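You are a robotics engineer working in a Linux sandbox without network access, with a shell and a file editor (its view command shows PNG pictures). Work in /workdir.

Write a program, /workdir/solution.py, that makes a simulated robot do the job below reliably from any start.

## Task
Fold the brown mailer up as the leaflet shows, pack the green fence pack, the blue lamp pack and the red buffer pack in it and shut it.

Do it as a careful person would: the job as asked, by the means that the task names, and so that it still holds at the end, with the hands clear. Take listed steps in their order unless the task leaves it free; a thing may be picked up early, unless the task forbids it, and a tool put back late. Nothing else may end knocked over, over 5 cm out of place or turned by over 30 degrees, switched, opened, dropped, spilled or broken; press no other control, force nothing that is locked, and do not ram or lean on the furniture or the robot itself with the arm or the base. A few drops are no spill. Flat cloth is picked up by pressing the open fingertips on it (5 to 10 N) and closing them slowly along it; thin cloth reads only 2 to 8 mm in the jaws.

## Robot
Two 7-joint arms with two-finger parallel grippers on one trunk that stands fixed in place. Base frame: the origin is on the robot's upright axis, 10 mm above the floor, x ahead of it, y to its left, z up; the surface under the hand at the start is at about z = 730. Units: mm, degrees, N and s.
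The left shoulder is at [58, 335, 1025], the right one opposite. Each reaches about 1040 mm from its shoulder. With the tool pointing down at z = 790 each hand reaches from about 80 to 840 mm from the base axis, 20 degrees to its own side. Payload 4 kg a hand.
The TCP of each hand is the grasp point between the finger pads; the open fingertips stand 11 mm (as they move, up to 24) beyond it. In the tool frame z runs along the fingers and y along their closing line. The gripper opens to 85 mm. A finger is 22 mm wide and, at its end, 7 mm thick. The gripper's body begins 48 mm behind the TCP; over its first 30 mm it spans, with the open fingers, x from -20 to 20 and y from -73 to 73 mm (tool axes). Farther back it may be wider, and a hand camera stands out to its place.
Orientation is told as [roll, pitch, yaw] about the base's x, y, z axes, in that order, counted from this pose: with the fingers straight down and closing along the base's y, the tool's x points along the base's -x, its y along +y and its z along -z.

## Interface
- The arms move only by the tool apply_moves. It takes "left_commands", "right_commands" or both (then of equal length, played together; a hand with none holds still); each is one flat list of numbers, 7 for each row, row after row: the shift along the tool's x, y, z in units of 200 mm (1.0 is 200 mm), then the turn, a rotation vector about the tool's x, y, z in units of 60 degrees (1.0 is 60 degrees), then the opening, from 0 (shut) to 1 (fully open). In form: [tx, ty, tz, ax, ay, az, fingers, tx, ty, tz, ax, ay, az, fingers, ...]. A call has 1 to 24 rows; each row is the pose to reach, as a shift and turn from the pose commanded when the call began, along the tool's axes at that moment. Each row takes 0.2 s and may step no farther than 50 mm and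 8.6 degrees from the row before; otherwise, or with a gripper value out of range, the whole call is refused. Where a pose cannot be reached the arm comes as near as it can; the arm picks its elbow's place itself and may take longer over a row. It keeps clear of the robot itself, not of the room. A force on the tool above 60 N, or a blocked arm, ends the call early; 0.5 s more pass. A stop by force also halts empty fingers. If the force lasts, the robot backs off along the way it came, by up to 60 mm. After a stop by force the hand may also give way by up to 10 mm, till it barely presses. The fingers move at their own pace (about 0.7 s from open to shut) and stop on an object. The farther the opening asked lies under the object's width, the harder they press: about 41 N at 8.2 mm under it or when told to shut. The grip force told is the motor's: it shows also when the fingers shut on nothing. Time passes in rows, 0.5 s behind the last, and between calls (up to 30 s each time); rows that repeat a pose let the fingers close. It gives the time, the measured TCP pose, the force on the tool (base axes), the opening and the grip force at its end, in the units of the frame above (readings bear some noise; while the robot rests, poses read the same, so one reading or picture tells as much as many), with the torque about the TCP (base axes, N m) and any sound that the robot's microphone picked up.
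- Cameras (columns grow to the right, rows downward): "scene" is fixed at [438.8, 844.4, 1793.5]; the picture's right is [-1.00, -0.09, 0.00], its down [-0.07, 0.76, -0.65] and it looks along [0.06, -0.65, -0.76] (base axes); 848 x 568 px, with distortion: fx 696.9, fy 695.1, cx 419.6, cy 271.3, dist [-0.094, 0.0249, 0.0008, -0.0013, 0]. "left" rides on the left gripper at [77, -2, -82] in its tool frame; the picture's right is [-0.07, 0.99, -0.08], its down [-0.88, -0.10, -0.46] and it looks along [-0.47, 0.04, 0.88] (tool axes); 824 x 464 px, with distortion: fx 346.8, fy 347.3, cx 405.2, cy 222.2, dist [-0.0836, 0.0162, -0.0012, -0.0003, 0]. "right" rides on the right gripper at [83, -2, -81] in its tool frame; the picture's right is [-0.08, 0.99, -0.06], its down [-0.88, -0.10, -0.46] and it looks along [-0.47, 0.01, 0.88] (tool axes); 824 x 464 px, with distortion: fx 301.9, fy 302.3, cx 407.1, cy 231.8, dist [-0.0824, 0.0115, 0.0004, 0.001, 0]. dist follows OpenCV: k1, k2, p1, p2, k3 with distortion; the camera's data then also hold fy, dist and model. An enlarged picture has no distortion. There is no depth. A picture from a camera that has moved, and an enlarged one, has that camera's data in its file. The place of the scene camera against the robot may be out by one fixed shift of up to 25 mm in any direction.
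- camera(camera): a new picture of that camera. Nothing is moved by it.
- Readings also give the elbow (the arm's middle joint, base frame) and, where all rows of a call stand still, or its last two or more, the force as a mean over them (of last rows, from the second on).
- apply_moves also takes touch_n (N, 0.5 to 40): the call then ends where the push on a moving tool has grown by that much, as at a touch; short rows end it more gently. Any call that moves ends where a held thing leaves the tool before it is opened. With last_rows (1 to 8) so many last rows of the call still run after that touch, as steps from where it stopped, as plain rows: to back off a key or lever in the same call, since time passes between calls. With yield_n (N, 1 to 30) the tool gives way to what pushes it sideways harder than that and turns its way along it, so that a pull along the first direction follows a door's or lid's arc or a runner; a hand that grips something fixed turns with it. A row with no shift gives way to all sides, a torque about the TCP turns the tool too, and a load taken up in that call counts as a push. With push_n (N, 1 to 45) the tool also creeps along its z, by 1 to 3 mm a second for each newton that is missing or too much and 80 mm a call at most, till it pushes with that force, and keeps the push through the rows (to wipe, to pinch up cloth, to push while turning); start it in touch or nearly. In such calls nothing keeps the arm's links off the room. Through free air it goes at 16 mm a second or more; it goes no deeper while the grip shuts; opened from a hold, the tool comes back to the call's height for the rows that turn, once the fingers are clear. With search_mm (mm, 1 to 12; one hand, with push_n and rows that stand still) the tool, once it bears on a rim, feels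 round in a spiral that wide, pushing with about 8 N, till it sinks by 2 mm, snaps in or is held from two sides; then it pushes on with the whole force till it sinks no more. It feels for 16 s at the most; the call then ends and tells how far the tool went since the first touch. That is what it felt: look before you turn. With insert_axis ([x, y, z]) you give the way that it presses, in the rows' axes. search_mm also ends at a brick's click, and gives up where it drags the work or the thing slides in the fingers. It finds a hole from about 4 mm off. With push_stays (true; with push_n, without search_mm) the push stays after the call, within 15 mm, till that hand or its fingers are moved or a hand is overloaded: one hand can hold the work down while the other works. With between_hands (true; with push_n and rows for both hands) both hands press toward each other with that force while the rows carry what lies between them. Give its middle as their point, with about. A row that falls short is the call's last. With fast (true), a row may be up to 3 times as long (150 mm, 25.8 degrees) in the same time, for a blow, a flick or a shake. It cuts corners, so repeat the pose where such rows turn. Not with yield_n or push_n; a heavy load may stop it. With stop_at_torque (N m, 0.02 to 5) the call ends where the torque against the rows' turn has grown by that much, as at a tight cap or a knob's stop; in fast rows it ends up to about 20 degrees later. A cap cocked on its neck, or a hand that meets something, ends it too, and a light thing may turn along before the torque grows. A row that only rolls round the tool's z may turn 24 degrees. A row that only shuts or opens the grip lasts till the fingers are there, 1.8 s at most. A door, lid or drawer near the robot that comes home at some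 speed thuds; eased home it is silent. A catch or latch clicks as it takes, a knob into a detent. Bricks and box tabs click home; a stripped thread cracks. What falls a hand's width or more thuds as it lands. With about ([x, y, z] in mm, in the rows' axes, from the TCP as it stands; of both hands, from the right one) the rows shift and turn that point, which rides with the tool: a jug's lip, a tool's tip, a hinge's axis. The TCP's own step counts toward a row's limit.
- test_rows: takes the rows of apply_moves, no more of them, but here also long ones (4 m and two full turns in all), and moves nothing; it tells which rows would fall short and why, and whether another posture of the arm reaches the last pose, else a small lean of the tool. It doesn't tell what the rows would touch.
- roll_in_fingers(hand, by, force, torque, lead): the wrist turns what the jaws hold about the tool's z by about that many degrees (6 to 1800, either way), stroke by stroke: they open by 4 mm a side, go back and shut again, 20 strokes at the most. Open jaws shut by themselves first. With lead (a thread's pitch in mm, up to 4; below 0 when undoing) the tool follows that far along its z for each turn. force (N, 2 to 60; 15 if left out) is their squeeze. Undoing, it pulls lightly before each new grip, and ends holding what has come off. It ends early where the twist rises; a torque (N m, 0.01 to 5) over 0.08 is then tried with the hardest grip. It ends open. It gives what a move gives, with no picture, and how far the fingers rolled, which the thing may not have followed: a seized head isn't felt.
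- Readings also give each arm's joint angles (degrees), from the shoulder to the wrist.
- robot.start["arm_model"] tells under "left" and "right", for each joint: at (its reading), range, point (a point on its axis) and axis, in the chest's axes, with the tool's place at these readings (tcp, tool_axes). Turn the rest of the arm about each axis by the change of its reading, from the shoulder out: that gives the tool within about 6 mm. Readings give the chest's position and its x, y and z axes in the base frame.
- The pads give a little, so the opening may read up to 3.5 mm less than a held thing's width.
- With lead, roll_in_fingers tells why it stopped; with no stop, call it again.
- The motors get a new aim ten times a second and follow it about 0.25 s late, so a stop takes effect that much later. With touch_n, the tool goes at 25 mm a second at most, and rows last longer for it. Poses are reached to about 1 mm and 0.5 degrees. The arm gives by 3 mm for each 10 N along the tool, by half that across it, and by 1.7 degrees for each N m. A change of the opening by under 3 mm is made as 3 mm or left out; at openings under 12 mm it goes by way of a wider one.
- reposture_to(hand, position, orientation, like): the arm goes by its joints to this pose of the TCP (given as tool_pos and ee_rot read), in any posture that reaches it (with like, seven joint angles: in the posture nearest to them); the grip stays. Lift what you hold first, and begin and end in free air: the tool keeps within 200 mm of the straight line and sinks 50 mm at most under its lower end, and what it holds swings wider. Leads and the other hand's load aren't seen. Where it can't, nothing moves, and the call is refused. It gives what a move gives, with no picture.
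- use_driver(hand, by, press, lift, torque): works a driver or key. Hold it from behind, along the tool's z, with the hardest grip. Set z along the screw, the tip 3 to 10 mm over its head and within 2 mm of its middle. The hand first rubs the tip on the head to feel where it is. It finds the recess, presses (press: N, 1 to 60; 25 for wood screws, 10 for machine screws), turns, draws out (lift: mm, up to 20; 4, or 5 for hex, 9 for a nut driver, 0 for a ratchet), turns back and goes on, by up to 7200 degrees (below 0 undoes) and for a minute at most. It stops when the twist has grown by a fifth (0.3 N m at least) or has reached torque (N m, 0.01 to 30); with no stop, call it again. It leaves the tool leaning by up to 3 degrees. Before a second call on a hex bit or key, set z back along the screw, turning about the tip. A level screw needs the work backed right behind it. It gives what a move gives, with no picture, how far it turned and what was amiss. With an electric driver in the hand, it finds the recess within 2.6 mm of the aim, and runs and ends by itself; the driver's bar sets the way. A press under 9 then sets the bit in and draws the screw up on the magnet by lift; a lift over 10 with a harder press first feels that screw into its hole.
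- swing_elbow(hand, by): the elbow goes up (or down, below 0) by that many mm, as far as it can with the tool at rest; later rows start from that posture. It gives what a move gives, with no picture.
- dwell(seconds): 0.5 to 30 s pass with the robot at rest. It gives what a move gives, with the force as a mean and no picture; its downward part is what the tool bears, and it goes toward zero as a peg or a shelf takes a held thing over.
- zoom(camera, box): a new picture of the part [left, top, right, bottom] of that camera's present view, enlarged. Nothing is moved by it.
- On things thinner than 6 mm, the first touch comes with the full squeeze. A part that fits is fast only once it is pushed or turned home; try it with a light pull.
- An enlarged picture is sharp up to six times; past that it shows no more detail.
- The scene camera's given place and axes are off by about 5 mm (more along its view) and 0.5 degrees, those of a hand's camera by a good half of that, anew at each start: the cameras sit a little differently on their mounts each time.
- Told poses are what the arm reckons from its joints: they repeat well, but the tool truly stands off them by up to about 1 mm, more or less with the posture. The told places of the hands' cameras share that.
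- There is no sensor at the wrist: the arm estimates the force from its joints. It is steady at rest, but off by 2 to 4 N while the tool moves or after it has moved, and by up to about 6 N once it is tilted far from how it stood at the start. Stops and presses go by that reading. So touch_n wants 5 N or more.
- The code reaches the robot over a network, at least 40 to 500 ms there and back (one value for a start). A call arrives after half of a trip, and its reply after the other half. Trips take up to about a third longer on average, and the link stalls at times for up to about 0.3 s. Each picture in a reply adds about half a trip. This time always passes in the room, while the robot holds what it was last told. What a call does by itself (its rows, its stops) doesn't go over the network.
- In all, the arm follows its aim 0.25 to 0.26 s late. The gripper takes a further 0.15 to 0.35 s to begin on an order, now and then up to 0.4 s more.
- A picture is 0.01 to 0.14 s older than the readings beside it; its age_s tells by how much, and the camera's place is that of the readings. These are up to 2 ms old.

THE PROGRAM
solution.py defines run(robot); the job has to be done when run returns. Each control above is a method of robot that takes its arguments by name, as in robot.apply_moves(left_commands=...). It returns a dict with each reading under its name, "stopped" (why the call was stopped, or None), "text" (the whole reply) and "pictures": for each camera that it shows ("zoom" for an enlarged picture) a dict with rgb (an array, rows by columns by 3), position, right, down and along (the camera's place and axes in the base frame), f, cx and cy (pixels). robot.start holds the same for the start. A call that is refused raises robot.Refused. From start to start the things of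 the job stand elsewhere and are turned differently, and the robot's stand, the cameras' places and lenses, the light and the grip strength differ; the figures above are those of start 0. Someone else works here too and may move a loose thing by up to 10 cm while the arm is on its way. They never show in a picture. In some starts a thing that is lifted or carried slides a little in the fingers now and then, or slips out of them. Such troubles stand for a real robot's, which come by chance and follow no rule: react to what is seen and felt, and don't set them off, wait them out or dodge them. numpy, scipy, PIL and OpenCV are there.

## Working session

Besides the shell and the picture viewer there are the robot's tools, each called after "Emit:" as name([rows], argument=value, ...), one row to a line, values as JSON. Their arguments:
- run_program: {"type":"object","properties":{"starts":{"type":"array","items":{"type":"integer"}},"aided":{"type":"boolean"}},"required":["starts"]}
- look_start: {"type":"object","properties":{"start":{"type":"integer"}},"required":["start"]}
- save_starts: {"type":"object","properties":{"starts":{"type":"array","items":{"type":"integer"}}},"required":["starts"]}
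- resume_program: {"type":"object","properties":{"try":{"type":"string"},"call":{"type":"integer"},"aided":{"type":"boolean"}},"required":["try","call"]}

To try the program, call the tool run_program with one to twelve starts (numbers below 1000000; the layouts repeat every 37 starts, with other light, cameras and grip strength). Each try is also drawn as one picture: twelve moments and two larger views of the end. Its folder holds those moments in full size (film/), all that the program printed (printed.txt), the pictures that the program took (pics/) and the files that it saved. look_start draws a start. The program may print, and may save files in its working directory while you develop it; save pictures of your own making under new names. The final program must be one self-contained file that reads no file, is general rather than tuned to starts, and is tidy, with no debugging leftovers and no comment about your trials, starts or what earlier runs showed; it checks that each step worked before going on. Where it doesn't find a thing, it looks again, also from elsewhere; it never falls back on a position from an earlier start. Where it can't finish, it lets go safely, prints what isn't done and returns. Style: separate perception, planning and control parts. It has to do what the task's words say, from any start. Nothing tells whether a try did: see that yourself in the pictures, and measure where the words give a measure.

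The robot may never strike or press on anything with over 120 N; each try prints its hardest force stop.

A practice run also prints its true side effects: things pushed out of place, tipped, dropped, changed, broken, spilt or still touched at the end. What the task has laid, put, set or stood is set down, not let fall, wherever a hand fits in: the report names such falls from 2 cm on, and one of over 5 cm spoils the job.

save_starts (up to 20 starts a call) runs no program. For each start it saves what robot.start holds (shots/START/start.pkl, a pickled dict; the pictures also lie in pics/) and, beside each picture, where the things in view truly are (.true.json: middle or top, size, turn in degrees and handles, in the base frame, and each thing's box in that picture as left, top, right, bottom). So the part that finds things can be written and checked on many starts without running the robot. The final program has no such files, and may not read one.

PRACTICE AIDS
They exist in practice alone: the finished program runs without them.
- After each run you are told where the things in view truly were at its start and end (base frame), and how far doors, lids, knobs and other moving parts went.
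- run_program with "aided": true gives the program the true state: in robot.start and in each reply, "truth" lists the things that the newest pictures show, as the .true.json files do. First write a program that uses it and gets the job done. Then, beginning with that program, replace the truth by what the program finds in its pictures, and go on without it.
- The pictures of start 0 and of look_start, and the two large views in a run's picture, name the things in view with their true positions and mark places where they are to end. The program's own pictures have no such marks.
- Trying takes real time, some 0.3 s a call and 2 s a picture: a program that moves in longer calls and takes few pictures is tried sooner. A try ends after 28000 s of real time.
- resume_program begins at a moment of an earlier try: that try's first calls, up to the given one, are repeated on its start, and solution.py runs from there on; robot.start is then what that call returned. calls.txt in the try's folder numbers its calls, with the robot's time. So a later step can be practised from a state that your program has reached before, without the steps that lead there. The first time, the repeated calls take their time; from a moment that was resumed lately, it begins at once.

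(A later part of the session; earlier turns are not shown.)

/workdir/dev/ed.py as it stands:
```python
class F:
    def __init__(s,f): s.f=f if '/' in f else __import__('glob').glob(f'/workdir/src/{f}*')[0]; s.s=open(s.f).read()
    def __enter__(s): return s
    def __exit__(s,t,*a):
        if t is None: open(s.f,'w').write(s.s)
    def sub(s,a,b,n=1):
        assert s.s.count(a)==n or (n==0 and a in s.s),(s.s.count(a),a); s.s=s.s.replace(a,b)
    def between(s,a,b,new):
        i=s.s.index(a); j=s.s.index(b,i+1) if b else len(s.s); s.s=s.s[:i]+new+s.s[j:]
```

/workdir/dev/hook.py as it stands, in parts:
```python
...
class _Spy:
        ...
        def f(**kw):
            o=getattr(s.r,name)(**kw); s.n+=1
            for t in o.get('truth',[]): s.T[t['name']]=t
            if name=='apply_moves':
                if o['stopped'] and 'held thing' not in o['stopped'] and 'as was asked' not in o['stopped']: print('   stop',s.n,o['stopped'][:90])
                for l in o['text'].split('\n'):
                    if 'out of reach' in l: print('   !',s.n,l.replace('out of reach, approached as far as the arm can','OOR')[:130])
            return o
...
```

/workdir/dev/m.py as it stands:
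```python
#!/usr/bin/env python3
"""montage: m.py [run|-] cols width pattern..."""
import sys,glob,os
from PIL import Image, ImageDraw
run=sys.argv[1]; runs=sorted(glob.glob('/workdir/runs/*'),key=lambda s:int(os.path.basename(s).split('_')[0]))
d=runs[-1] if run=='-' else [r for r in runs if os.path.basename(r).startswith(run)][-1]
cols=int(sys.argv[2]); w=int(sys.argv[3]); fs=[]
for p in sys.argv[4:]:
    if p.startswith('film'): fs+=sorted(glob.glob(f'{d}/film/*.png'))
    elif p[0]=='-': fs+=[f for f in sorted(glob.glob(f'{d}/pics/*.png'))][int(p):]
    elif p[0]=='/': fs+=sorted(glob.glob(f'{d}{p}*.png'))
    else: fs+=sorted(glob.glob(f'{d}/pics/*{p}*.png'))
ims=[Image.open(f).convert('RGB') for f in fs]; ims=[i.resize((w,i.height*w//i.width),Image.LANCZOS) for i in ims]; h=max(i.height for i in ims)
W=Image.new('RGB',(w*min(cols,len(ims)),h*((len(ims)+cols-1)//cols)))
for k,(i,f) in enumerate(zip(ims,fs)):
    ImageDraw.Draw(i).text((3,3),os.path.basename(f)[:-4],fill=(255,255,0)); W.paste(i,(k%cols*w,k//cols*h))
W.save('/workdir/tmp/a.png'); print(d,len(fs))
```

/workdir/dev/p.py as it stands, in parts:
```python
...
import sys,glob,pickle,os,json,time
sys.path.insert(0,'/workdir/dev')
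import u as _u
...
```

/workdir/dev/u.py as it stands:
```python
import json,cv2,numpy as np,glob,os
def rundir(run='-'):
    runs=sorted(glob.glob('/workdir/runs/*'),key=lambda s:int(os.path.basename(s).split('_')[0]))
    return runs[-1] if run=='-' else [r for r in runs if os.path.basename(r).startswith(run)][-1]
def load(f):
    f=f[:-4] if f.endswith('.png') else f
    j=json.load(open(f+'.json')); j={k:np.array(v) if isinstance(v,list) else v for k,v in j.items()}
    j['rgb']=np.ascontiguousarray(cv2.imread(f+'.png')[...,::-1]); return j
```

```bash
cd /workdir && git init -q . 2>/dev/null; cp -r src tmp/src_049; dev/t - 12; dev/t - 12 1; dev/t - 14 | head -8; dev/t - 18
```

```text
12 put the green pack in 0
234 
239  R[318,33,119]g84.7f[1,1,0]
241  R[319,35,35]g66.8f[0,1,0]
242  R[319,35,5]g66.8f[1,2,1]
243  R[319,35,5]g53.5f[1,2,1]
244  R[319,35,31]g53.5f[1,1,0]
246  R[0,0,97]g50.4f[-1,0,1]
247  R[0,-1,168]g50.4f[1,1,0]
248 
12 put the green pack in 1
252 
256  R[204,-19,150]g85.0f[1,1,0]
258  R[205,-19,35]g67.2f[-1,2,2]
259  R[204,-19,5]g67.2f[0,1,1]
260  R[205,-19,6]g53.9f[1,2,0]
261  R[205,-18,31]g53.9f[1,1,-1]
262  R[0,0,96]g53.9f[0,1,1]
263  R[0,0,9]g53.9f[1,1,2] x=496
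264  R[0,0,10]g61.2f[0,1,0]
265  R[0,0,30]g61.2f[1,2,0]
266  R[206,-26,135]g19.9f[0,1,0]
267 
14 put the red pack in 0
291 
295  L[-345,-23,121]g85.0f[-1,1,0]
297  L[-345,-23,35]g58.1f[0,-3,0]
298  L[-344,-23,5]g58.1f[-1,1,-1]
299  L[-346,-23,6]g43.8f[-1,1,0]
300  L[-345,-23,30]g43.8f[-1,-2,0]
302  L[0,-1,95]g42.0f[0,-2,-2]
18 shut the lid 0
388  R[145,10,97]g30.1f[0,2,2]
389  R[114,10,71]g30.1f[1,3,3]
390  R[114,10,57]g31.8f[2,4,22]
391  L[0,58,234]g45.1f[-1,0,1] R[114,10,57]g31.8f[1,3,20]
392  L[0,50,204]g48.3f[0,0,0] R[114,10,57]g31.8f[1,4,20] tuck=84 lid=2
393  L[0,23,185]g45.5f[-1,0,1] R[114,10,57]g31.8f[1,4,20] tuck=95 lid=13
394  L[0,-4,163]g43.0f[0,-2,3] R[114,10,57]g31.8f[1,3,20] tuck=101 lid=26
396  L[0,-18,142]g42.3f[0,1,1] R[114,10,57]g32.5f[2,3,26] tuck=107 lid=39
397  L[1,-20,135]g42.3f[-2,-1,5] R[114,10,57]g32.5f[2,3,25] tuck=110 lid=43
398  L[1,-28,107]g50.4f[0,-1,4] R[114,10,57]g32.5f[2,3,25] lid=57
399  L[1,-27,92]g59.1f[-2,-4,4] R[114,10,57]g32.5f[2,3,25] lid=65
400  L[0,-38,94]g81.2f[-1,-1,2] R[114,10,57]g32.5f[2,2,25] tuck=103 lid=68
401  L[0,-44,67]g81.5f[1,1,9] R[114,10,57]g32.5f[2,2,25] lid=91 tuck=89
403  L[-231,-32,214]g80.8f[-1,0,0] R[114,10,57]g32.5f[1,3,25]
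404  L[-231,-32,214]g80.8f[-1,0,0] R[112,11,61]g30.1f[0,2,3]
405  L[-231,-32,214]g80.8f[-1,0,0] R[112,10,83]g30.1f[1,4,1]
406  L[-231,-32,214]g80.8f[0,0,1] R[227,-47,214]g30.1f[1,3,2]
407 
```

View /workdir/runs/049_start19/film.png

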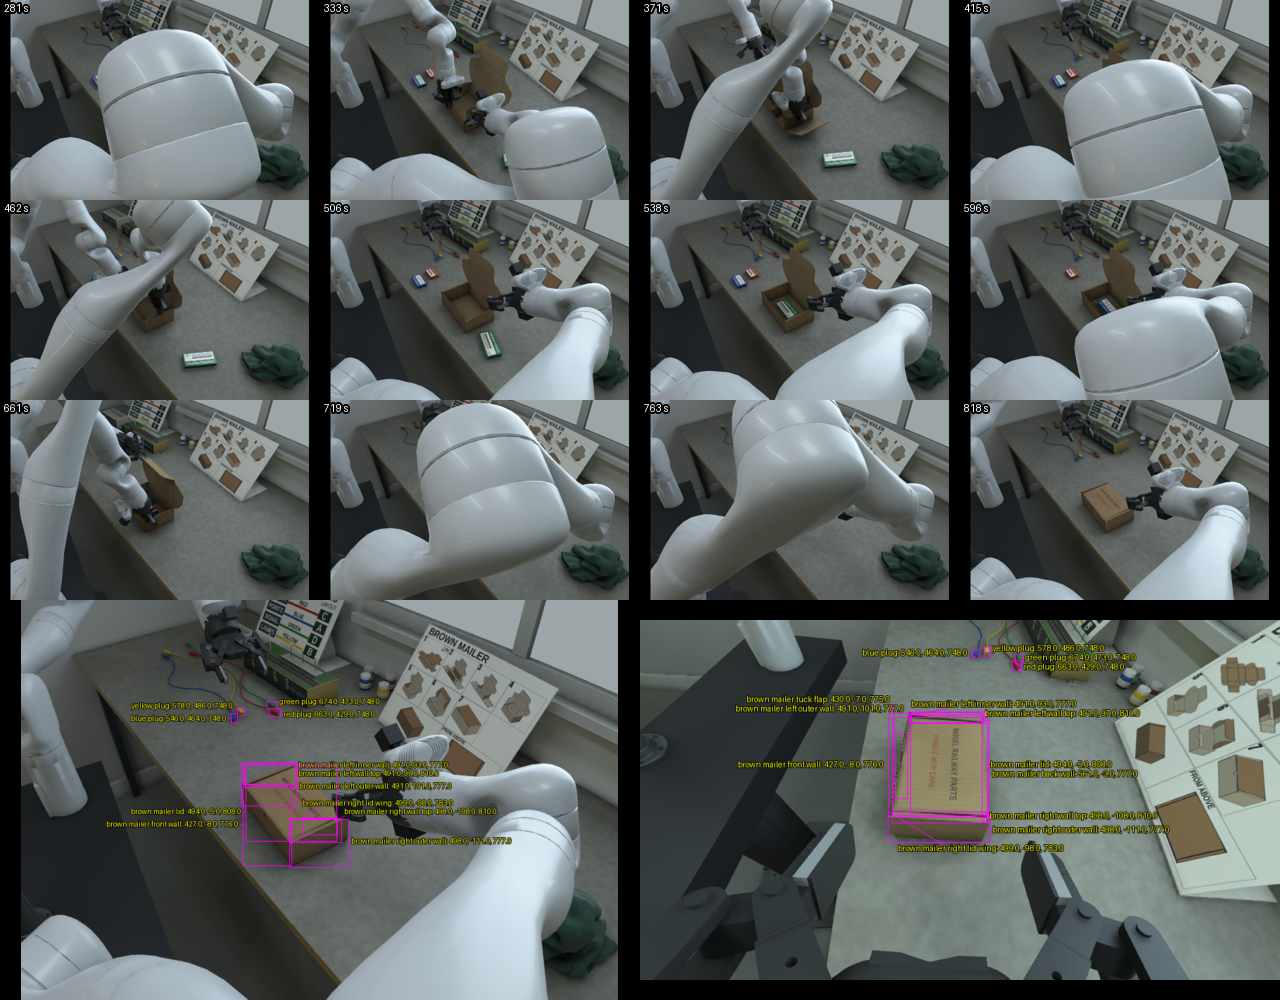

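```bash
cd /workdir && rm -rf .git; dev/t - 14 1 | head -4; dev/mk
```

```text
14 put the red pack in 1
308 
312  L[-345,-24,150]g84.7f[-1,0,0]
314  L[-344,-25,35]g58.1f[0,-1,0]
```

Emit:
run_program(starts=[1,2,10,17], aided=true)

```text
start 1: the program ran to its end; ended at 1192 s after 491 calls; force stops 0; side effects: none; picture: runs/050_start1/film.png
truly, at the start (base frame, mm): brown mailer middle [547.0, 126.0, 746.0], turned -149.0 degrees; green fence pack middle [471.0, 398.0, 752.0], turned -43.0 degrees; brown mailer inside top [549.0, 122.0, 747.0], turned -149.0 degrees; blue lamp pack middle [534.0, -269.0, 752.0], turned 99.0 degrees; red buffer pack middle [347.0, 400.0, 752.0], turned 105.0 degrees; brown mailer left front ear middle [603.0, 277.0, 746.0], turned to -0.0 degrees (shut 90.0, open 0.0); brown mailer front wall middle [494.0, 212.0, 746.0], turned to 0.0 degrees (shut 90.0, open 0.0); red plug middle [571.0, 514.0, 751.0], turned 166.0 degrees; brown mailer right back ear middle [491.0, -25.0, 746.0], turned to 0.0 degrees (shut 90.0, open 0.0); blue plug middle [472.0, 531.0, 751.0], turned 123.0 degrees; brown mailer right lid wing middle [553.0, -106.0, 746.0], turned to 0.0 degrees (shut 90.0, open 0.0); yellow plug middle [528.0, 558.0, 751.0], turned -69.0 degrees; brown mailer right wall top middle [398.0, 35.0, 746.0], turned to 0.0 degrees (shut 90.0, open 0.0); brown mailer right inner wall middle [365.0, 15.0, 746.0], turned to -0.0 degrees (shut 90.0, open 0.0); brown mailer right outer wall middle [431.0, 55.0, 746.0], turned to -0.0 degrees (shut 90.0, open 0.0); brown mailer left outer wall middle [663.0, 197.0, 746.0], turned to 0.0 degrees (shut 90.0, open 0.0)
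truly, at the end (base frame, mm): brown mailer middle [501.0, 56.0, 746.0], turned -88.0 degrees; brown mailer right lid wing middle [500.0, -31.0, 830.0], turned to 92.9 degrees (shut 90.0, open 0.0); brown mailer left lid wing middle [494.0, 144.0, 830.0], turned to 92.0 degrees (shut 90.0, open 0.0); brown mailer right wall top middle [504.0, -41.0, 816.0], turned to 93.8 degrees (shut 90.0, open 0.0); brown mailer left wall top middle [497.0, 154.0, 817.0], turned to 90.5 degrees (shut 90.0, open 0.0); brown mailer right outer wall middle [504.0, -44.0, 781.0], turned to 89.6 degrees (shut 90.0, open 0.0); brown mailer left outer wall middle [497.0, 157.0, 781.0], turned to 89.6 degrees (shut 90.0, open 0.0); brown mailer tuck flap middle [428.0, 54.0, 877.0], turned to 53.3 degrees (shut 90.0, open 0.0); brown mailer lid middle [512.0, 57.0, 852.0], turned to 55.4 degrees (shut 90.0, open 0.0); brown mailer back wall middle [566.0, 58.0, 781.0], turned to 91.0 degrees (shut 90.0, open 0.0); brown mailer front wall middle [435.0, 54.0, 781.0], turned to 90.7 degrees (shut 90.0, open 0.0); red plug middle [571.0, 514.0, 751.0], turned 166.0 degrees; blue plug middle [472.0, 531.0, 751.0], turned 123.0 degrees; yellow plug middle [528.0, 558.0, 751.0], turned -69.0 degrees; green plug middle [601.0, 577.0, 751.0], turned -147.0 degrees; green t-shirt middle [810.0, -372.0, 776.0], its own corners (two of the hem, then the upper outer ends) [[885.0, -347.0, 746.0], [817.0, -374.0, 746.0], [737.0, -289.0, 745.0], [882.0, -432.0, 745.0]], the middle of its top edge [723.0, -372.0, 749.0], 20% lying open
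truly, parts that move: brown mailer left front ear turns from 90 (shut) to 0 (open) degrees: -0 at the start, -16.1 to 150.8 on the way, 89.6 at the end; brown mailer front wall turns from 90 (shut) to 0 (open) degrees: 0 at the start, 0 to 142.3 on the way, 90.7 at the end; brown mailer right back ear turns from 90 (shut) to 0 (open) degrees: 0 at the start, -8.8 to 152.3 on the way, 89.6 at the end; brown mailer right lid wing turns from 90 (shut) to 0 (open) degrees: 0 at the start, -2 to 155.8 on the way, 92.9 at the end; brown mailer right wall top turns from 90 (shut) to 0 (open) degrees: 0 at the start, 0 to 99.4 on the way, 93.8 at the end; brown mailer right inner wall turns from 90 (shut) to 0 (open) degrees: -0 at the start, -0 to 98.8 on the way, 85.7 at the end; brown mailer right outer wall turns from 90 (shut) to 0 (open) degrees: -0 at the start, -0 to 90.3 on the way, 89.6 at the end; brown mailer left outer wall turns from 90 (shut) to 0 (open) degrees: 0 at the start, 0 to 90.2 on the way, 89.6 at the end
x=547 y=126 yaw=-149 L=201 W=132 H=71 [ 0.2  0.  -0.2  0.4  0.6  0.7]
 1a@44 F=84 lfe=-5(+5) 
   ! 51 right hand OOR: row 22 (row 22: joint 4 at its end (1 is at the shoulder); short by 9.0 mm and 1.0 degrees)
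  interrupted: the right hand fell short
   ! 52 right hand OOR: row 5 (row 5: joint 4 at its end (1 is at the shoulder); short by 12.0 mm and 0.0 degrees)
  interrupted: the right hand fell short
 2b@77 B=-0 lid=0 lfe=-5(+5) x=537 
 2c@102 B=32 lid=0 lfe=-5(+5) x=540 
 3a@116 F=81 B=80 lid=1 lfe=-5(+5) 
 4a@123 lfe=-5(+5) 
 4a@136 rfe=-5(+5) x=499 y=57 yaw=-90 
 5a@153 B=72 lfe=90 lbe=90 rfe=-5(+5) 
 6a@169 rfe=91 rbe=91 
 7a@188 F=85 lo=41 
 8a@207 ro=41 
 10a@237 F~90 B=88 lo=90 lt=91 li=88 click, click
 11a@269 F~89 B=89 ro=90 rt=95 ri=85(+5) click, click
 12a@288 ri=85(+4) 
 13a@307 ri=85(+4) 
  interrupted: the left hand does not hold what it should
 14a@325 
 14b@343 
 15a@367 tuck=61 rt=94(+4) 
 16a@384 lt=91(+4) lw=92 rt=94(+5) 
 17a@402 lt=91(+5) rt=94(+5) rw=93(+8) 
 18a@427 B=91 lid=55 tuck=53 lt=91(+5) rt=94(+5) rw=93(+8) 
 18b@449 lid=55 tuck=54 lt=91(+5) rt=94(+5) rw=93(+8) 
 18c@470 lid=55 tuck=54 lt=90(+5) rt=94(+5) rw=93(+9) 
 18d@491 lid=55 tuck=53 lt=90(+6) rt=94(+5) rw=93(+9) 
Not done: shut the lid

start 2: the program ran to its end; ended at 287 s after 141 calls; force stops 0; side effects: none; picture: runs/050_start2/film.png
truly, at the start (base frame, mm): brown mailer middle [591.0, -9.0, 739.0], turned -62.0 degrees; green fence pack middle [460.0, 345.0, 747.0], turned -69.0 degrees; brown mailer inside top [595.0, -6.0, 741.0], turned -62.0 degrees; blue lamp pack middle [565.0, -351.0, 746.0], turned 95.0 degrees; red buffer pack middle [542.0, 359.0, 745.0], turned 111.0 degrees; brown mailer left inner wall middle [478.0, 200.0, 739.0], turned to 0.0 degrees (shut 90.0, open 0.0); brown mailer left wall top middle [498.0, 163.0, 739.0], turned to 0.0 degrees (shut 90.0, open 0.0); brown mailer front wall middle [498.0, -59.0,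 739.0], turned to 0.0 degrees (shut 90.0, open 0.0); brown mailer left outer wall middle [518.0, 125.0, 739.0], turned to 0.0 degrees (shut 90.0, open 0.0); brown mailer right front ear middle [565.0, -181.0, 739.0], turned to -0.0 degrees (shut 90.0, open 0.0); brown mailer left back ear middle [616.0, 164.0, 739.0], turned to 0.0 degrees (shut 90.0, open 0.0); brown mailer left front ear middle [433.0, 64.0, 739.0], turned to -0.0 degrees (shut 90.0, open 0.0); blue plug middle [575.0, 417.0, 744.0], turned 108.0 degrees; brown mailer right outer wall middle [663.0, -142.0, 739.0], turned to 0.0 degrees (shut 90.0, open 0.0); brown mailer left lid wing middle [713.0, 207.0, 739.0], turned to 0.0 degrees (shut 90.0, open 0.0); brown mailer right wall top middle [683.0, -180.0, 739.0], turned to 0.0 degrees (shut 90.0, open 0.0)
truly, at the end (base frame, mm): brown mailer middle [537.0, -39.0, 739.0], turned -74.0 degrees; green fence pack middle [460.0, 345.0, 747.0], turned -69.0 degrees; brown mailer inside top [541.0, -38.0, 741.0], turned -74.0 degrees; blue lamp pack middle [548.0, -362.0, 746.0], turned 116.0 degrees; red buffer pack middle [542.0, 359.0, 745.0], turned 111.0 degrees; brown mailer right front ear middle [507.0, -192.0, 777.0], turned to -0.6 degrees (shut 90.0, open 0.0); brown mailer right inner wall middle [601.0, -267.0, 741.0], turned to 1.1 degrees (shut 90.0, open 0.0); brown mailer right wall top middle [590.0, -226.0, 739.0], turned to 1.0 degrees (shut 90.0, open 0.0); brown mailer left inner wall middle [473.0, 189.0, 739.0], turned to 0.1 degrees (shut 90.0, open 0.0); brown mailer left wall top middle [484.0, 148.0, 739.0], turned to 0.0 degrees (shut 90.0, open 0.0); brown mailer right outer wall middle [578.0, -185.0, 739.0], turned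 to 0.0 degrees (shut 90.0, open 0.0); brown mailer left back ear middle [600.0, 123.0, 739.0], turned to 0.0 degrees (shut 90.0, open 0.0); brown mailer left front ear middle [431.0, 76.0, 777.0], turned to -0.8 degrees (shut 90.0, open 0.0); brown mailer left outer wall middle [496.0, 107.0, 739.0], turned to 0.0 degrees (shut 90.0, open 0.0); brown mailer left lid wing middle [704.0, 144.0, 740.0], turned to 0.9 degrees (shut 90.0, open 0.0); brown mailer front wall middle [469.0, -58.0, 778.0], turned to 84.1 degrees (shut 90.0, open 0.0)
truly, parts that move: brown mailer left inner wall turns from 90 (shut) to 0 (open) degrees: 0 at the start, 0 to 0.1 on the way, 0.1 at the end; brown mailer left wall top turns from 90 (shut) to 0 (open) degrees: 0 at the start, 0 to 0.1 on the way, 0 at the end; brown mailer front wall turns from 90 (shut) to 0 (open) degrees: 0 at the start, 0 to 142.3 on the way, 84.1 at the end; brown mailer left outer wall turns from 90 (shut) to 0 (open) degrees: 0 at the start, -0.1 to 0.6 on the way, 0 at the end; brown mailer right front ear turns from 90 (shut) to 0 (open) degrees: -0 at the start, -14.6 to -0 on the way, -0.6 at the end; brown mailer left back ear turns from 90 (shut) to 0 (open) degrees: 0 at the start, 0 to 0 on the way, 0 at the end; brown mailer left front ear turns from 90 (shut) to 0 (open) degrees: -0 at the start, -14.6 to -0 on the way, -0.8 at the end; brown mailer right outer wall turns from 90 (shut) to 0 (open) degrees: 0 at the start, 0 to 1.9 on the way, 0 at the end
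x=588 y=-9 yaw=-61 L=225 W=134 H=79 [-2.5 -0.2 -2.1  0.6  0.   1.1]
 1a@43 F=84 
 2a@68 B~1 lid~-2 x=544(-2) 
 2b@93 B~1 lid~-2 x=542(-2) 
 2c@117 B~1 lid~-2 x=540(-3) 
 2d@141 B~1 lid~-2 x=537(-2) 
Not done: lift the back wall, fold the back wall up, square the mailer up, fold the left ears in, fold the right ears in, lift the left wall, lift the

start 10: the program ran to its end; ended at 192 s after 93 calls; force stops 0; side effects: none; picture: runs/050_start10/film.png
truly, at the start (base frame, mm): brown mailer middle [469.0, -114.0, 743.0], turned -95.0 degrees; green fence pack middle [470.0, 225.0, 751.0], turned -106.0 degrees; brown mailer inside top [473.0, -114.0, 745.0], turned -95.0 degrees; blue lamp pack middle [583.0, 239.0, 750.0], turned -86.0 degrees; red buffer pack middle [343.0, -458.0, 750.0], turned -130.0 degrees; brown mailer left inner wall middle [490.0, 112.0, 743.0], turned to 0.0 degrees (shut 90.0, open 0.0); brown mailer left wall top middle [486.0, 72.0, 743.0], turned to 0.0 degrees (shut 90.0, open 0.0); brown mailer left outer wall middle [483.0, 31.0, 743.0], turned to 0.0 degrees (shut 90.0, open 0.0); brown mailer left back ear middle [579.0, 9.0, 743.0], turned to 0.0 degrees (shut 90.0, open 0.0); brown mailer left front ear middle [384.0, 27.0, 743.0], turned to -0.0 degrees (shut 90.0, open 0.0); brown mailer left lid wing middle [677.0, -8.0, 743.0], turned to 0.0 degrees (shut 90.0, open 0.0); brown mailer right outer wall middle [456.0, -258.0, 743.0], turned to 0.0 degrees (shut 90.0, open 0.0); brown mailer right wall top middle [452.0, -299.0, 743.0], turned to 0.0 degrees (shut 90.0, open 0.0); brown mailer right inner wall middle [448.0, -339.0, 743.0], turned to 0.0 degrees (shut 90.0, open 0.0); brown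 mailer right back ear middle [555.0, -254.0, 743.0], turned to 0.0 degrees (shut 90.0, open 0.0); brown mailer right front ear middle [360.0, -236.0, 743.0], turned to -0.0 degrees (shut 90.0, open 0.0)
truly, at the end (base frame, mm): brown mailer middle [578.0, -115.0, 763.0], turned -105.0 degrees; green fence pack middle [470.0, 225.0, 751.0], turned -106.0 degrees; brown mailer inside top [582.0, -116.0, 763.0], turned -105.0 degrees; blue lamp pack middle [583.0, 239.0, 750.0], turned -86.0 degrees; red buffer pack middle [343.0, -458.0, 750.0], turned -130.0 degrees; brown mailer left front ear middle [564.0, 26.0, 817.0], turned to -1.2 degrees (shut 90.0, open 0.0); brown mailer right front ear middle [493.0, -229.0, 817.0], turned to -1.2 degrees (shut 90.0, open 0.0); brown mailer left wall top middle [628.0, 64.0, 763.0], turned to 1.0 degrees (shut 90.0, open 0.0); brown mailer left inner wall middle [639.0, 103.0, 764.0], turned to 1.1 degrees (shut 90.0, open 0.0); brown mailer right inner wall middle [518.0, -333.0, 763.0], turned to -0.0 degrees (shut 90.0, open 0.0); brown mailer left outer wall middle [617.0, 25.0, 763.0], turned to 0.0 degrees (shut 90.0, open 0.0); brown mailer right wall top middle [529.0, -295.0, 763.0], turned to -0.0 degrees (shut 90.0, open 0.0); brown mailer right outer wall middle [539.0, -255.0, 763.0], turned to 0.0 degrees (shut 90.0, open 0.0); brown mailer front wall middle [529.0, -102.0, 818.0], turned to 84.9 degrees (shut 90.0, open 0.0); brown mailer right back ear middle [634.0, -268.0, 743.0], turned to 0.0 degrees (shut 90.0, open 0.0); brown mailer left back ear middle [705.0, -13.0, 743.0], turned to 0.0 degrees (shut 90.0, open 0.0)
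truly, parts that move: brown mailer left inner wall turns from 90 (shut) to 0 (open) degrees: 0 at the start, 0 to 1.1 on the way, 1.1 at the end; brown mailer left wall top turns from 90 (shut) to 0 (open) degrees: 0 at the start, 0 to 2 on the way, 1 at the end; brown mailer left outer wall turns from 90 (shut) to 0 (open) degrees: 0 at the start, 0 to 1.9 on the way, 0 at the end; brown mailer left back ear turns from 90 (shut) to 0 (open) degrees: 0 at the start, 0 to 0 on the way, 0 at the end; brown mailer left front ear turns from 90 (shut) to 0 (open) degrees: -0 at the start, -14.3 to -0 on the way, -1.2 at the end; brown mailer left lid wing turns from 90 (shut) to 0 (open) degrees: 0 at the start, 0 to 0 on the way, 0 at the end; brown mailer right outer wall turns from 90 (shut) to 0 (open) degrees: 0 at the start, 0 to 0.2 on the way, 0 at the end; brown mailer right wall top turns from 90 (shut) to 0 (open) degrees: 0 at the start, 0 to 0 on the way, -0 at the end
x=470 y=-114 yaw=-95 L=216 W=124 H=75 [ 0.7  0.1  0.6 -0.4  0.5 -0. ]
 1a@42 F=84 
 2a@67 F=76(+22) B~1 lid~-2 x=455(-3) 
  interrupted: the left hand does not hold what it should
 2b@76 F=82(+20) B~-0 lid~-2 x=507 
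  interrupted: the left hand does not hold what it should
 2c@84 F=78(+25) B~-1 lid~-0 x=564(-3) 
  interrupted: the left hand does not hold what it should
 2d@93 F=85(+7) B~1 lid~-3 x=578 
Not done: lift the back wall, fold the back wall up, square the mailer up, fold the left ears in, fold the right ears in, lift the left wall, lift the

start 17: the program ran to its end; ended at 726 s after 342 calls; force stops 0; side effects: none; picture: runs/050_start17/film.png
truly, at the start (base frame, mm): brown mailer middle [382.0, -165.0, 734.0], turned -80.0 degrees; green fence pack middle [392.0, 198.0, 741.0], turned -137.0 degrees; brown mailer inside top [386.0, -164.0, 735.0], turned -80.0 degrees; blue lamp pack middle [318.0, -463.0, 741.0], turned 86.0 degrees; red buffer pack middle [503.0, 160.0, 740.0], turned 79.0 degrees; brown mailer right wall top middle [413.0, -335.0, 734.0], turned to 0.0 degrees (shut 90.0, open 0.0); brown mailer left inner wall middle [345.0, 41.0, 734.0], turned to 0.0 degrees (shut 90.0, open 0.0); brown mailer right outer wall middle [406.0, -299.0, 734.0], turned to -0.0 degrees (shut 90.0, open 0.0); brown mailer right inner wall middle [419.0, -370.0, 734.0], turned to 0.0 degrees (shut 90.0, open 0.0); brown mailer left back ear middle [451.0, -23.0, 734.0], turned to 0.0 degrees (shut 90.0, open 0.0); brown mailer right back ear middle [496.0, -273.0, 734.0], turned to 0.0 degrees (shut 90.0, open 0.0); brown mailer left wall top middle [351.0, 5.0, 734.0], turned to 0.0 degrees (shut 90.0, open 0.0); brown mailer left lid wing middle [545.0, -17.0, 734.0], turned to 0.0 degrees (shut 90.0, open 0.0); brown mailer left outer wall middle [358.0, -31.0, 734.0], turned to -0.0 degrees (shut 90.0, open 0.0); brown mailer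 right front ear middle [313.0, -306.0, 734.0], turned to -0.0 degrees (shut 90.0, open 0.0); blue plug middle [597.0, 247.0, 739.0], turned 43.0 degrees
truly, at the end (base frame, mm): brown mailer middle [468.0, -66.0, 734.0], turned -89.0 degrees; green fence pack middle [392.0, 198.0, 741.0], turned -137.0 degrees; brown mailer inside top [472.0, -66.0, 735.0], turned -89.0 degrees; blue lamp pack middle [318.0, -463.0, 741.0], turned 86.0 degrees; red buffer pack middle [503.0, 160.0, 740.0], turned 79.0 degrees; brown mailer left lid wing middle [558.0, 52.0, 856.0], turned to 6.5 degrees (shut 90.0, open 0.0); brown mailer right lid wing middle [565.0, -180.0, 855.0], turned to 0.9 degrees (shut 90.0, open 0.0); brown mailer right inner wall middle [472.0, -258.0, 790.0], turned to 0.9 degrees (shut 90.0, open 0.0); brown mailer left inner wall middle [465.0, 54.0, 809.0], turned to 71.4 degrees (shut 90.0, open 0.0); brown mailer left wall top middle [465.0, 81.0, 788.0], turned to 26.1 degrees (shut 90.0, open 0.0); brown mailer right wall top middle [472.0, -228.0, 771.0], turned to 0.8 degrees (shut 90.0, open 0.0); brown mailer left outer wall middle [465.0, 58.0, 759.0], turned to 49.4 degrees (shut 90.0, open 0.0); brown mailer left back ear middle [506.0, 35.0, 771.0], turned to 88.2 degrees (shut 90.0, open 0.0); brown mailer right back ear middle [511.0, -165.0, 771.0], turned to 89.9 degrees (shut 90.0, open 0.0); brown mailer right outer wall middle [471.0, -197.0, 752.0], turned to 31.7 degrees (shut 90.0, open 0.0); brown mailer tuck flap middle [595.0, -63.0, 938.0], turned to 0.4 degrees (shut 90.0, open 0.0)
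truly, parts that move: brown mailer right wall top turns from 90 (shut) to 0 (open) degrees: 0 at the start, 0 to 7 on the way, 0.8 at the end; brown mailer left inner wall turns from 90 (shut) to 0 (open) degrees: 0 at the start, 0 to 124.7 on the way, 71.4 at the end; brown mailer right outer wall turns from 90 (shut) to 0 (open) degrees: -0 at the start, -0 to 78.7 on the way, 31.7 at the end; brown mailer right inner wall turns from 90 (shut) to 0 (open) degrees: 0 at the start, 0 to 6.3 on the way, 0.9 at the end; brown mailer left back ear turns from 90 (shut) to 0 (open) degrees: 0 at the start, -9.3 to 148.8 on the way, 88.2 at the end; brown mailer right back ear turns from 90 (shut) to 0 (open) degrees: 0 at the start, -7 to 151.1 on the way, 89.9 at the end; brown mailer left wall top turns from 90 (shut) to 0 (open) degrees: 0 at the start, 0 to 72.5 on the way, 26.1 at the end; brown mailer left lid wing turns from 90 (shut) to 0 (open) degrees: 0 at the start, 0 to 6.5 on the way, 6.5 at the end
x=381 y=-164 yaw=-80 L=206 W=123 H=66 [-0.6  0.6  0.3  0.2  0.8  0.6]
 1a@44 F=82 
 2a@68 B~1 lid~-1 x=378 
 2b@92 B=33 lid~1 x=374 
 3a@105 B=81 lid=1 
 4a@112 
 4a@126 B=77 x=492 y=-155 yaw=-90 
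 5a@144 F=76 B=72 lfe=89 lbe=88 
 6a@161 rfe=90 rbe=90 
 7a@180 F=83 lo=41 
 8a@200 ro=41 
 9a@207 
 9a@220 x=472 y=-56 yaw=-90 
 10a@250 F~82 B=81 lo=49(+7) lt=42(+62) li=64(+41) 
 10b@280 F~82 B=79 lo=49 lt=30(+75) li=69(+35) lw=6(-6) 
 10c@311 F=83 B=79 lo=50 lt=26(+19) li=71(+4) lw=6(-6) 
 10d@342 F~82 B=79 lo=49 lt=26(+20) li=71 lw=6(-6) 
Not done: lock the left wall, lock the right wall, put the green pack in, put the blue pack in, put the red pack in, fold the tuck flap, fold the left
```

```bash
cd /workdir && dev/t 050_start2 2 | sed -n 3,16p; dev/t 050_start10 2 | sed -n 4,17p;  cd runs; cd ..; python3 - <<'X'
import sys; sys.path.insert(0,'/workdir/dev')
from ed import F
with F('dev/u.py') as f: f.sub("os.path.basename(r).startswith(run)","(os.path.basename(r)==run.replace('s','_start') if 's' in run and 'start' not in run else os.path.basename(r).startswith(run))")
with F('dev/m.py') as f: f.between("d=runs[-1] if","cols=","from u import rundir; d=rundir(run)\n")
X
dev/t 050s1 18 | sed -n 4,16p; dev/t 050s17 10 | head -12; dev/m.py 050s10 3 500 film
```

```text
45  R[1,-72,44]g39.6f[-1,-1,-2]
46  R[1,-71,42]g2.8f[0,0,-1]
47  R[-7,-111,97]g2.8f[0,0,-1] F=79 x=547 y=-15 ro=2 rt=2
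48  L[-144,251,10]g0.0f[-1,0,1] R[-7,-111,97]g2.8f[0,-2,-1]
49  L[-103,255,11]g0.0f[-6,5,1] R[-4,-114,96]g4.0f[2,-6,-1] F=81 y=-23 yaw=-65
50  L[-102,254,10]g0.0f[-4,4,0] R[-19,-112,43]g3.6f[3,-3,0] F=90 y=-15 lw=3 lid=2 B=3
51  L[-102,253,10]g0.0f[-4,4,0] R[-19,-112,43]g3.6f[4,-4,2] x=545
52  L[-100,250,10]g0.0f[-1,0,1] R[-21,-111,43]g40.0f[1,0,-1] F=84 y=-17 lw=1 lid=0 ro=0 B=-0
53  L[-100,251,10]g0.0f[-1,0,1] R[-21,-117,104]g40.0f[0,0,-3]
54  L[-100,251,11]g0.0f[-1,0,1] R[-21,-40,101]g40.0f[0,0,-1]
55  L[-100,251,10]g0.0f[-1,1,2] R[-20,-39,14]g40.0f[1,-1,-2]
56  L[-100,250,11]g0.0f[0,1,2] R[-21,-40,4]g43.2f[1,-2,28]
57  L[-93,82,201]g0.0f[0,0,0] R[-21,-40,4]g43.2f[1,-2,29]
59  L[-173,181,212]g0.0f[-1,0,0] R[-21,-40,4]g43.2f[1,-2,28]
45  L[0,-66,38]g2.8f[0,0,0] yaw=-97
46  L[-15,-66,91]g2.8f[-1,1,-3] F=78 y=-108 lo=2 lt=2
47  L[-14,-66,91]g2.8f[-2,-1,-2] R[119,271,10]g0.0f[-1,0,-3]
48  L[-17,-69,89]g3.6f[-4,-7,-1] R[78,276,12]g0.0f[3,7,0] F=80 x=470 y=-101 yaw=-93
49  L[-1,-66,38]g3.2f[-3,-2,1] R[73,272,11]g0.0f[2,1,-1] F=87 x=473 y=-110 yaw=-95 lid=2 B=2
50  L[-1,-66,38]g3.2f[-2,-1,1] R[74,271,11]g0.0f[2,1,0]
51  L[-1,-66,40]g40.0f[-2,-1,0] R[73,271,11]g0.0f[-1,-1,-1] F=84
52  L[0,-73,100]g40.0f[-1,-1,-2] R[73,271,11]g0.0f[-1,-1,-1]
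53  L[-1,0,98]g40.0f[-2,-1,0] R[73,271,11]g0.0f[-1,0,-2] x=471
54  L[0,1,15]g40.0f[-2,-1,1] R[73,271,11]g0.0f[0,1,-2] y=-108
55  L[-1,0,2]g42.4f[-3,-1,27] R[73,271,11]g0.0f[0,1,-3] B=7 lid=4
56  L[-1,0,2]g42.4f[-3,-2,30] R[66,113,188]g0.0f[3,2,-2] B=74 lid=9
58  L[-1,0,2]g42.4f[-3,-2,29] R[218,146,213]g0.0f[0,0,0] B=32 lid=0
60  L[0,1,7]g40.0f[-1,-3,-2] R[218,145,215]g0.0f[-2,0,0] lo=0
407  R[108,10,60]g32.0f[0,0,20]
408  L[0,58,236]g49.2f[-1,0,1] R[108,10,60]g32.0f[1,-1,20]
409  L[0,48,205]g49.6f[0,0,3] R[108,10,60]g32.0f[0,0,20] tuck=85 lid=2
410  L[0,22,185]g49.2f[-1,0,3] R[108,10,60]g32.0f[1,0,20] tuck=95 lid=12
411  L[0,-5,162]g46.4f[0,0,4] R[108,10,60]g32.0f[1,0,20] tuck=102 lid=26
413  L[0,-19,135]g46.4f[0,-1,3] R[108,10,60]g32.4f[1,-2,21] tuck=110 lid=42
414  L[0,-18,132]g46.4f[0,-1,3] R[108,10,60]g32.4f[1,-1,21] tuck=113
415  L[0,-23,111]g52.4f[-1,-2,7] R[108,10,60]g32.4f[2,-1,21] tuck=115 lid=54
416  L[0,-23,96]g62.4f[-1,-3,7] R[108,10,60]g32.4f[1,-2,21] tuck=112 lid=62
417  L[0,-33,98]g80.8f[0,1,4] R[108,10,60]g32.4f[2,-2,21] tuck=77 lid=65
418  L[0,-37,74]g82.0f[0,4,14] R[108,10,60]g32.4f[1,-1,21] lid=86 tuck=54
420  L[-227,-32,214]g80.0f[-1,-1,0] R[108,10,60]g32.4f[1,-1,22] lid=55
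421  L[-227,-32,214]g80.0f[-1,-1,0] R[108,10,65]g30.0f[1,-1,-3]
10 lock the left wall 0
222  R[100,-5,92]g24.4f[1,2,0]
223  R[100,2,26]g24.4f[2,3,0]
224  R[100,2,26]g2.8f[0,2,1]
225  R[100,1,7]g3.2f[1,0,31] F=92 B=90 ro=37
226  R[101,1,12]g2.8f[2,3,-1] ro=34
228  L[-113,-9,120]g0.0f[-1,-2,-1] R[100,1,11]g2.8f[1,2,1] li=4 lt=4 lo=86
230  L[-91,-10,38]g58.0f[2,0,3] R[100,1,10]g3.2f[0,1,-2] lt=72 li=69
232  L[-99,-10,11]g10.8f[1,0,4] R[100,1,10]g2.8f[1,2,-1] li=110 lo=90 lt=69
234  L[-99,-10,11]g10.8f[1,0,4] R[101,1,10]g3.2f[1,2,-1]
235  L[-99,-10,9]g21.6f[0,0,2] R[100,1,11]g3.2f[1,1,0] li=105
236  L[-100,-16,82]g21.6f[-1,-1,1] R[101,1,11]g2.8f[3,3,1] li=66 lt=43 lo=59
/workdir/runs/050_start10 12
```

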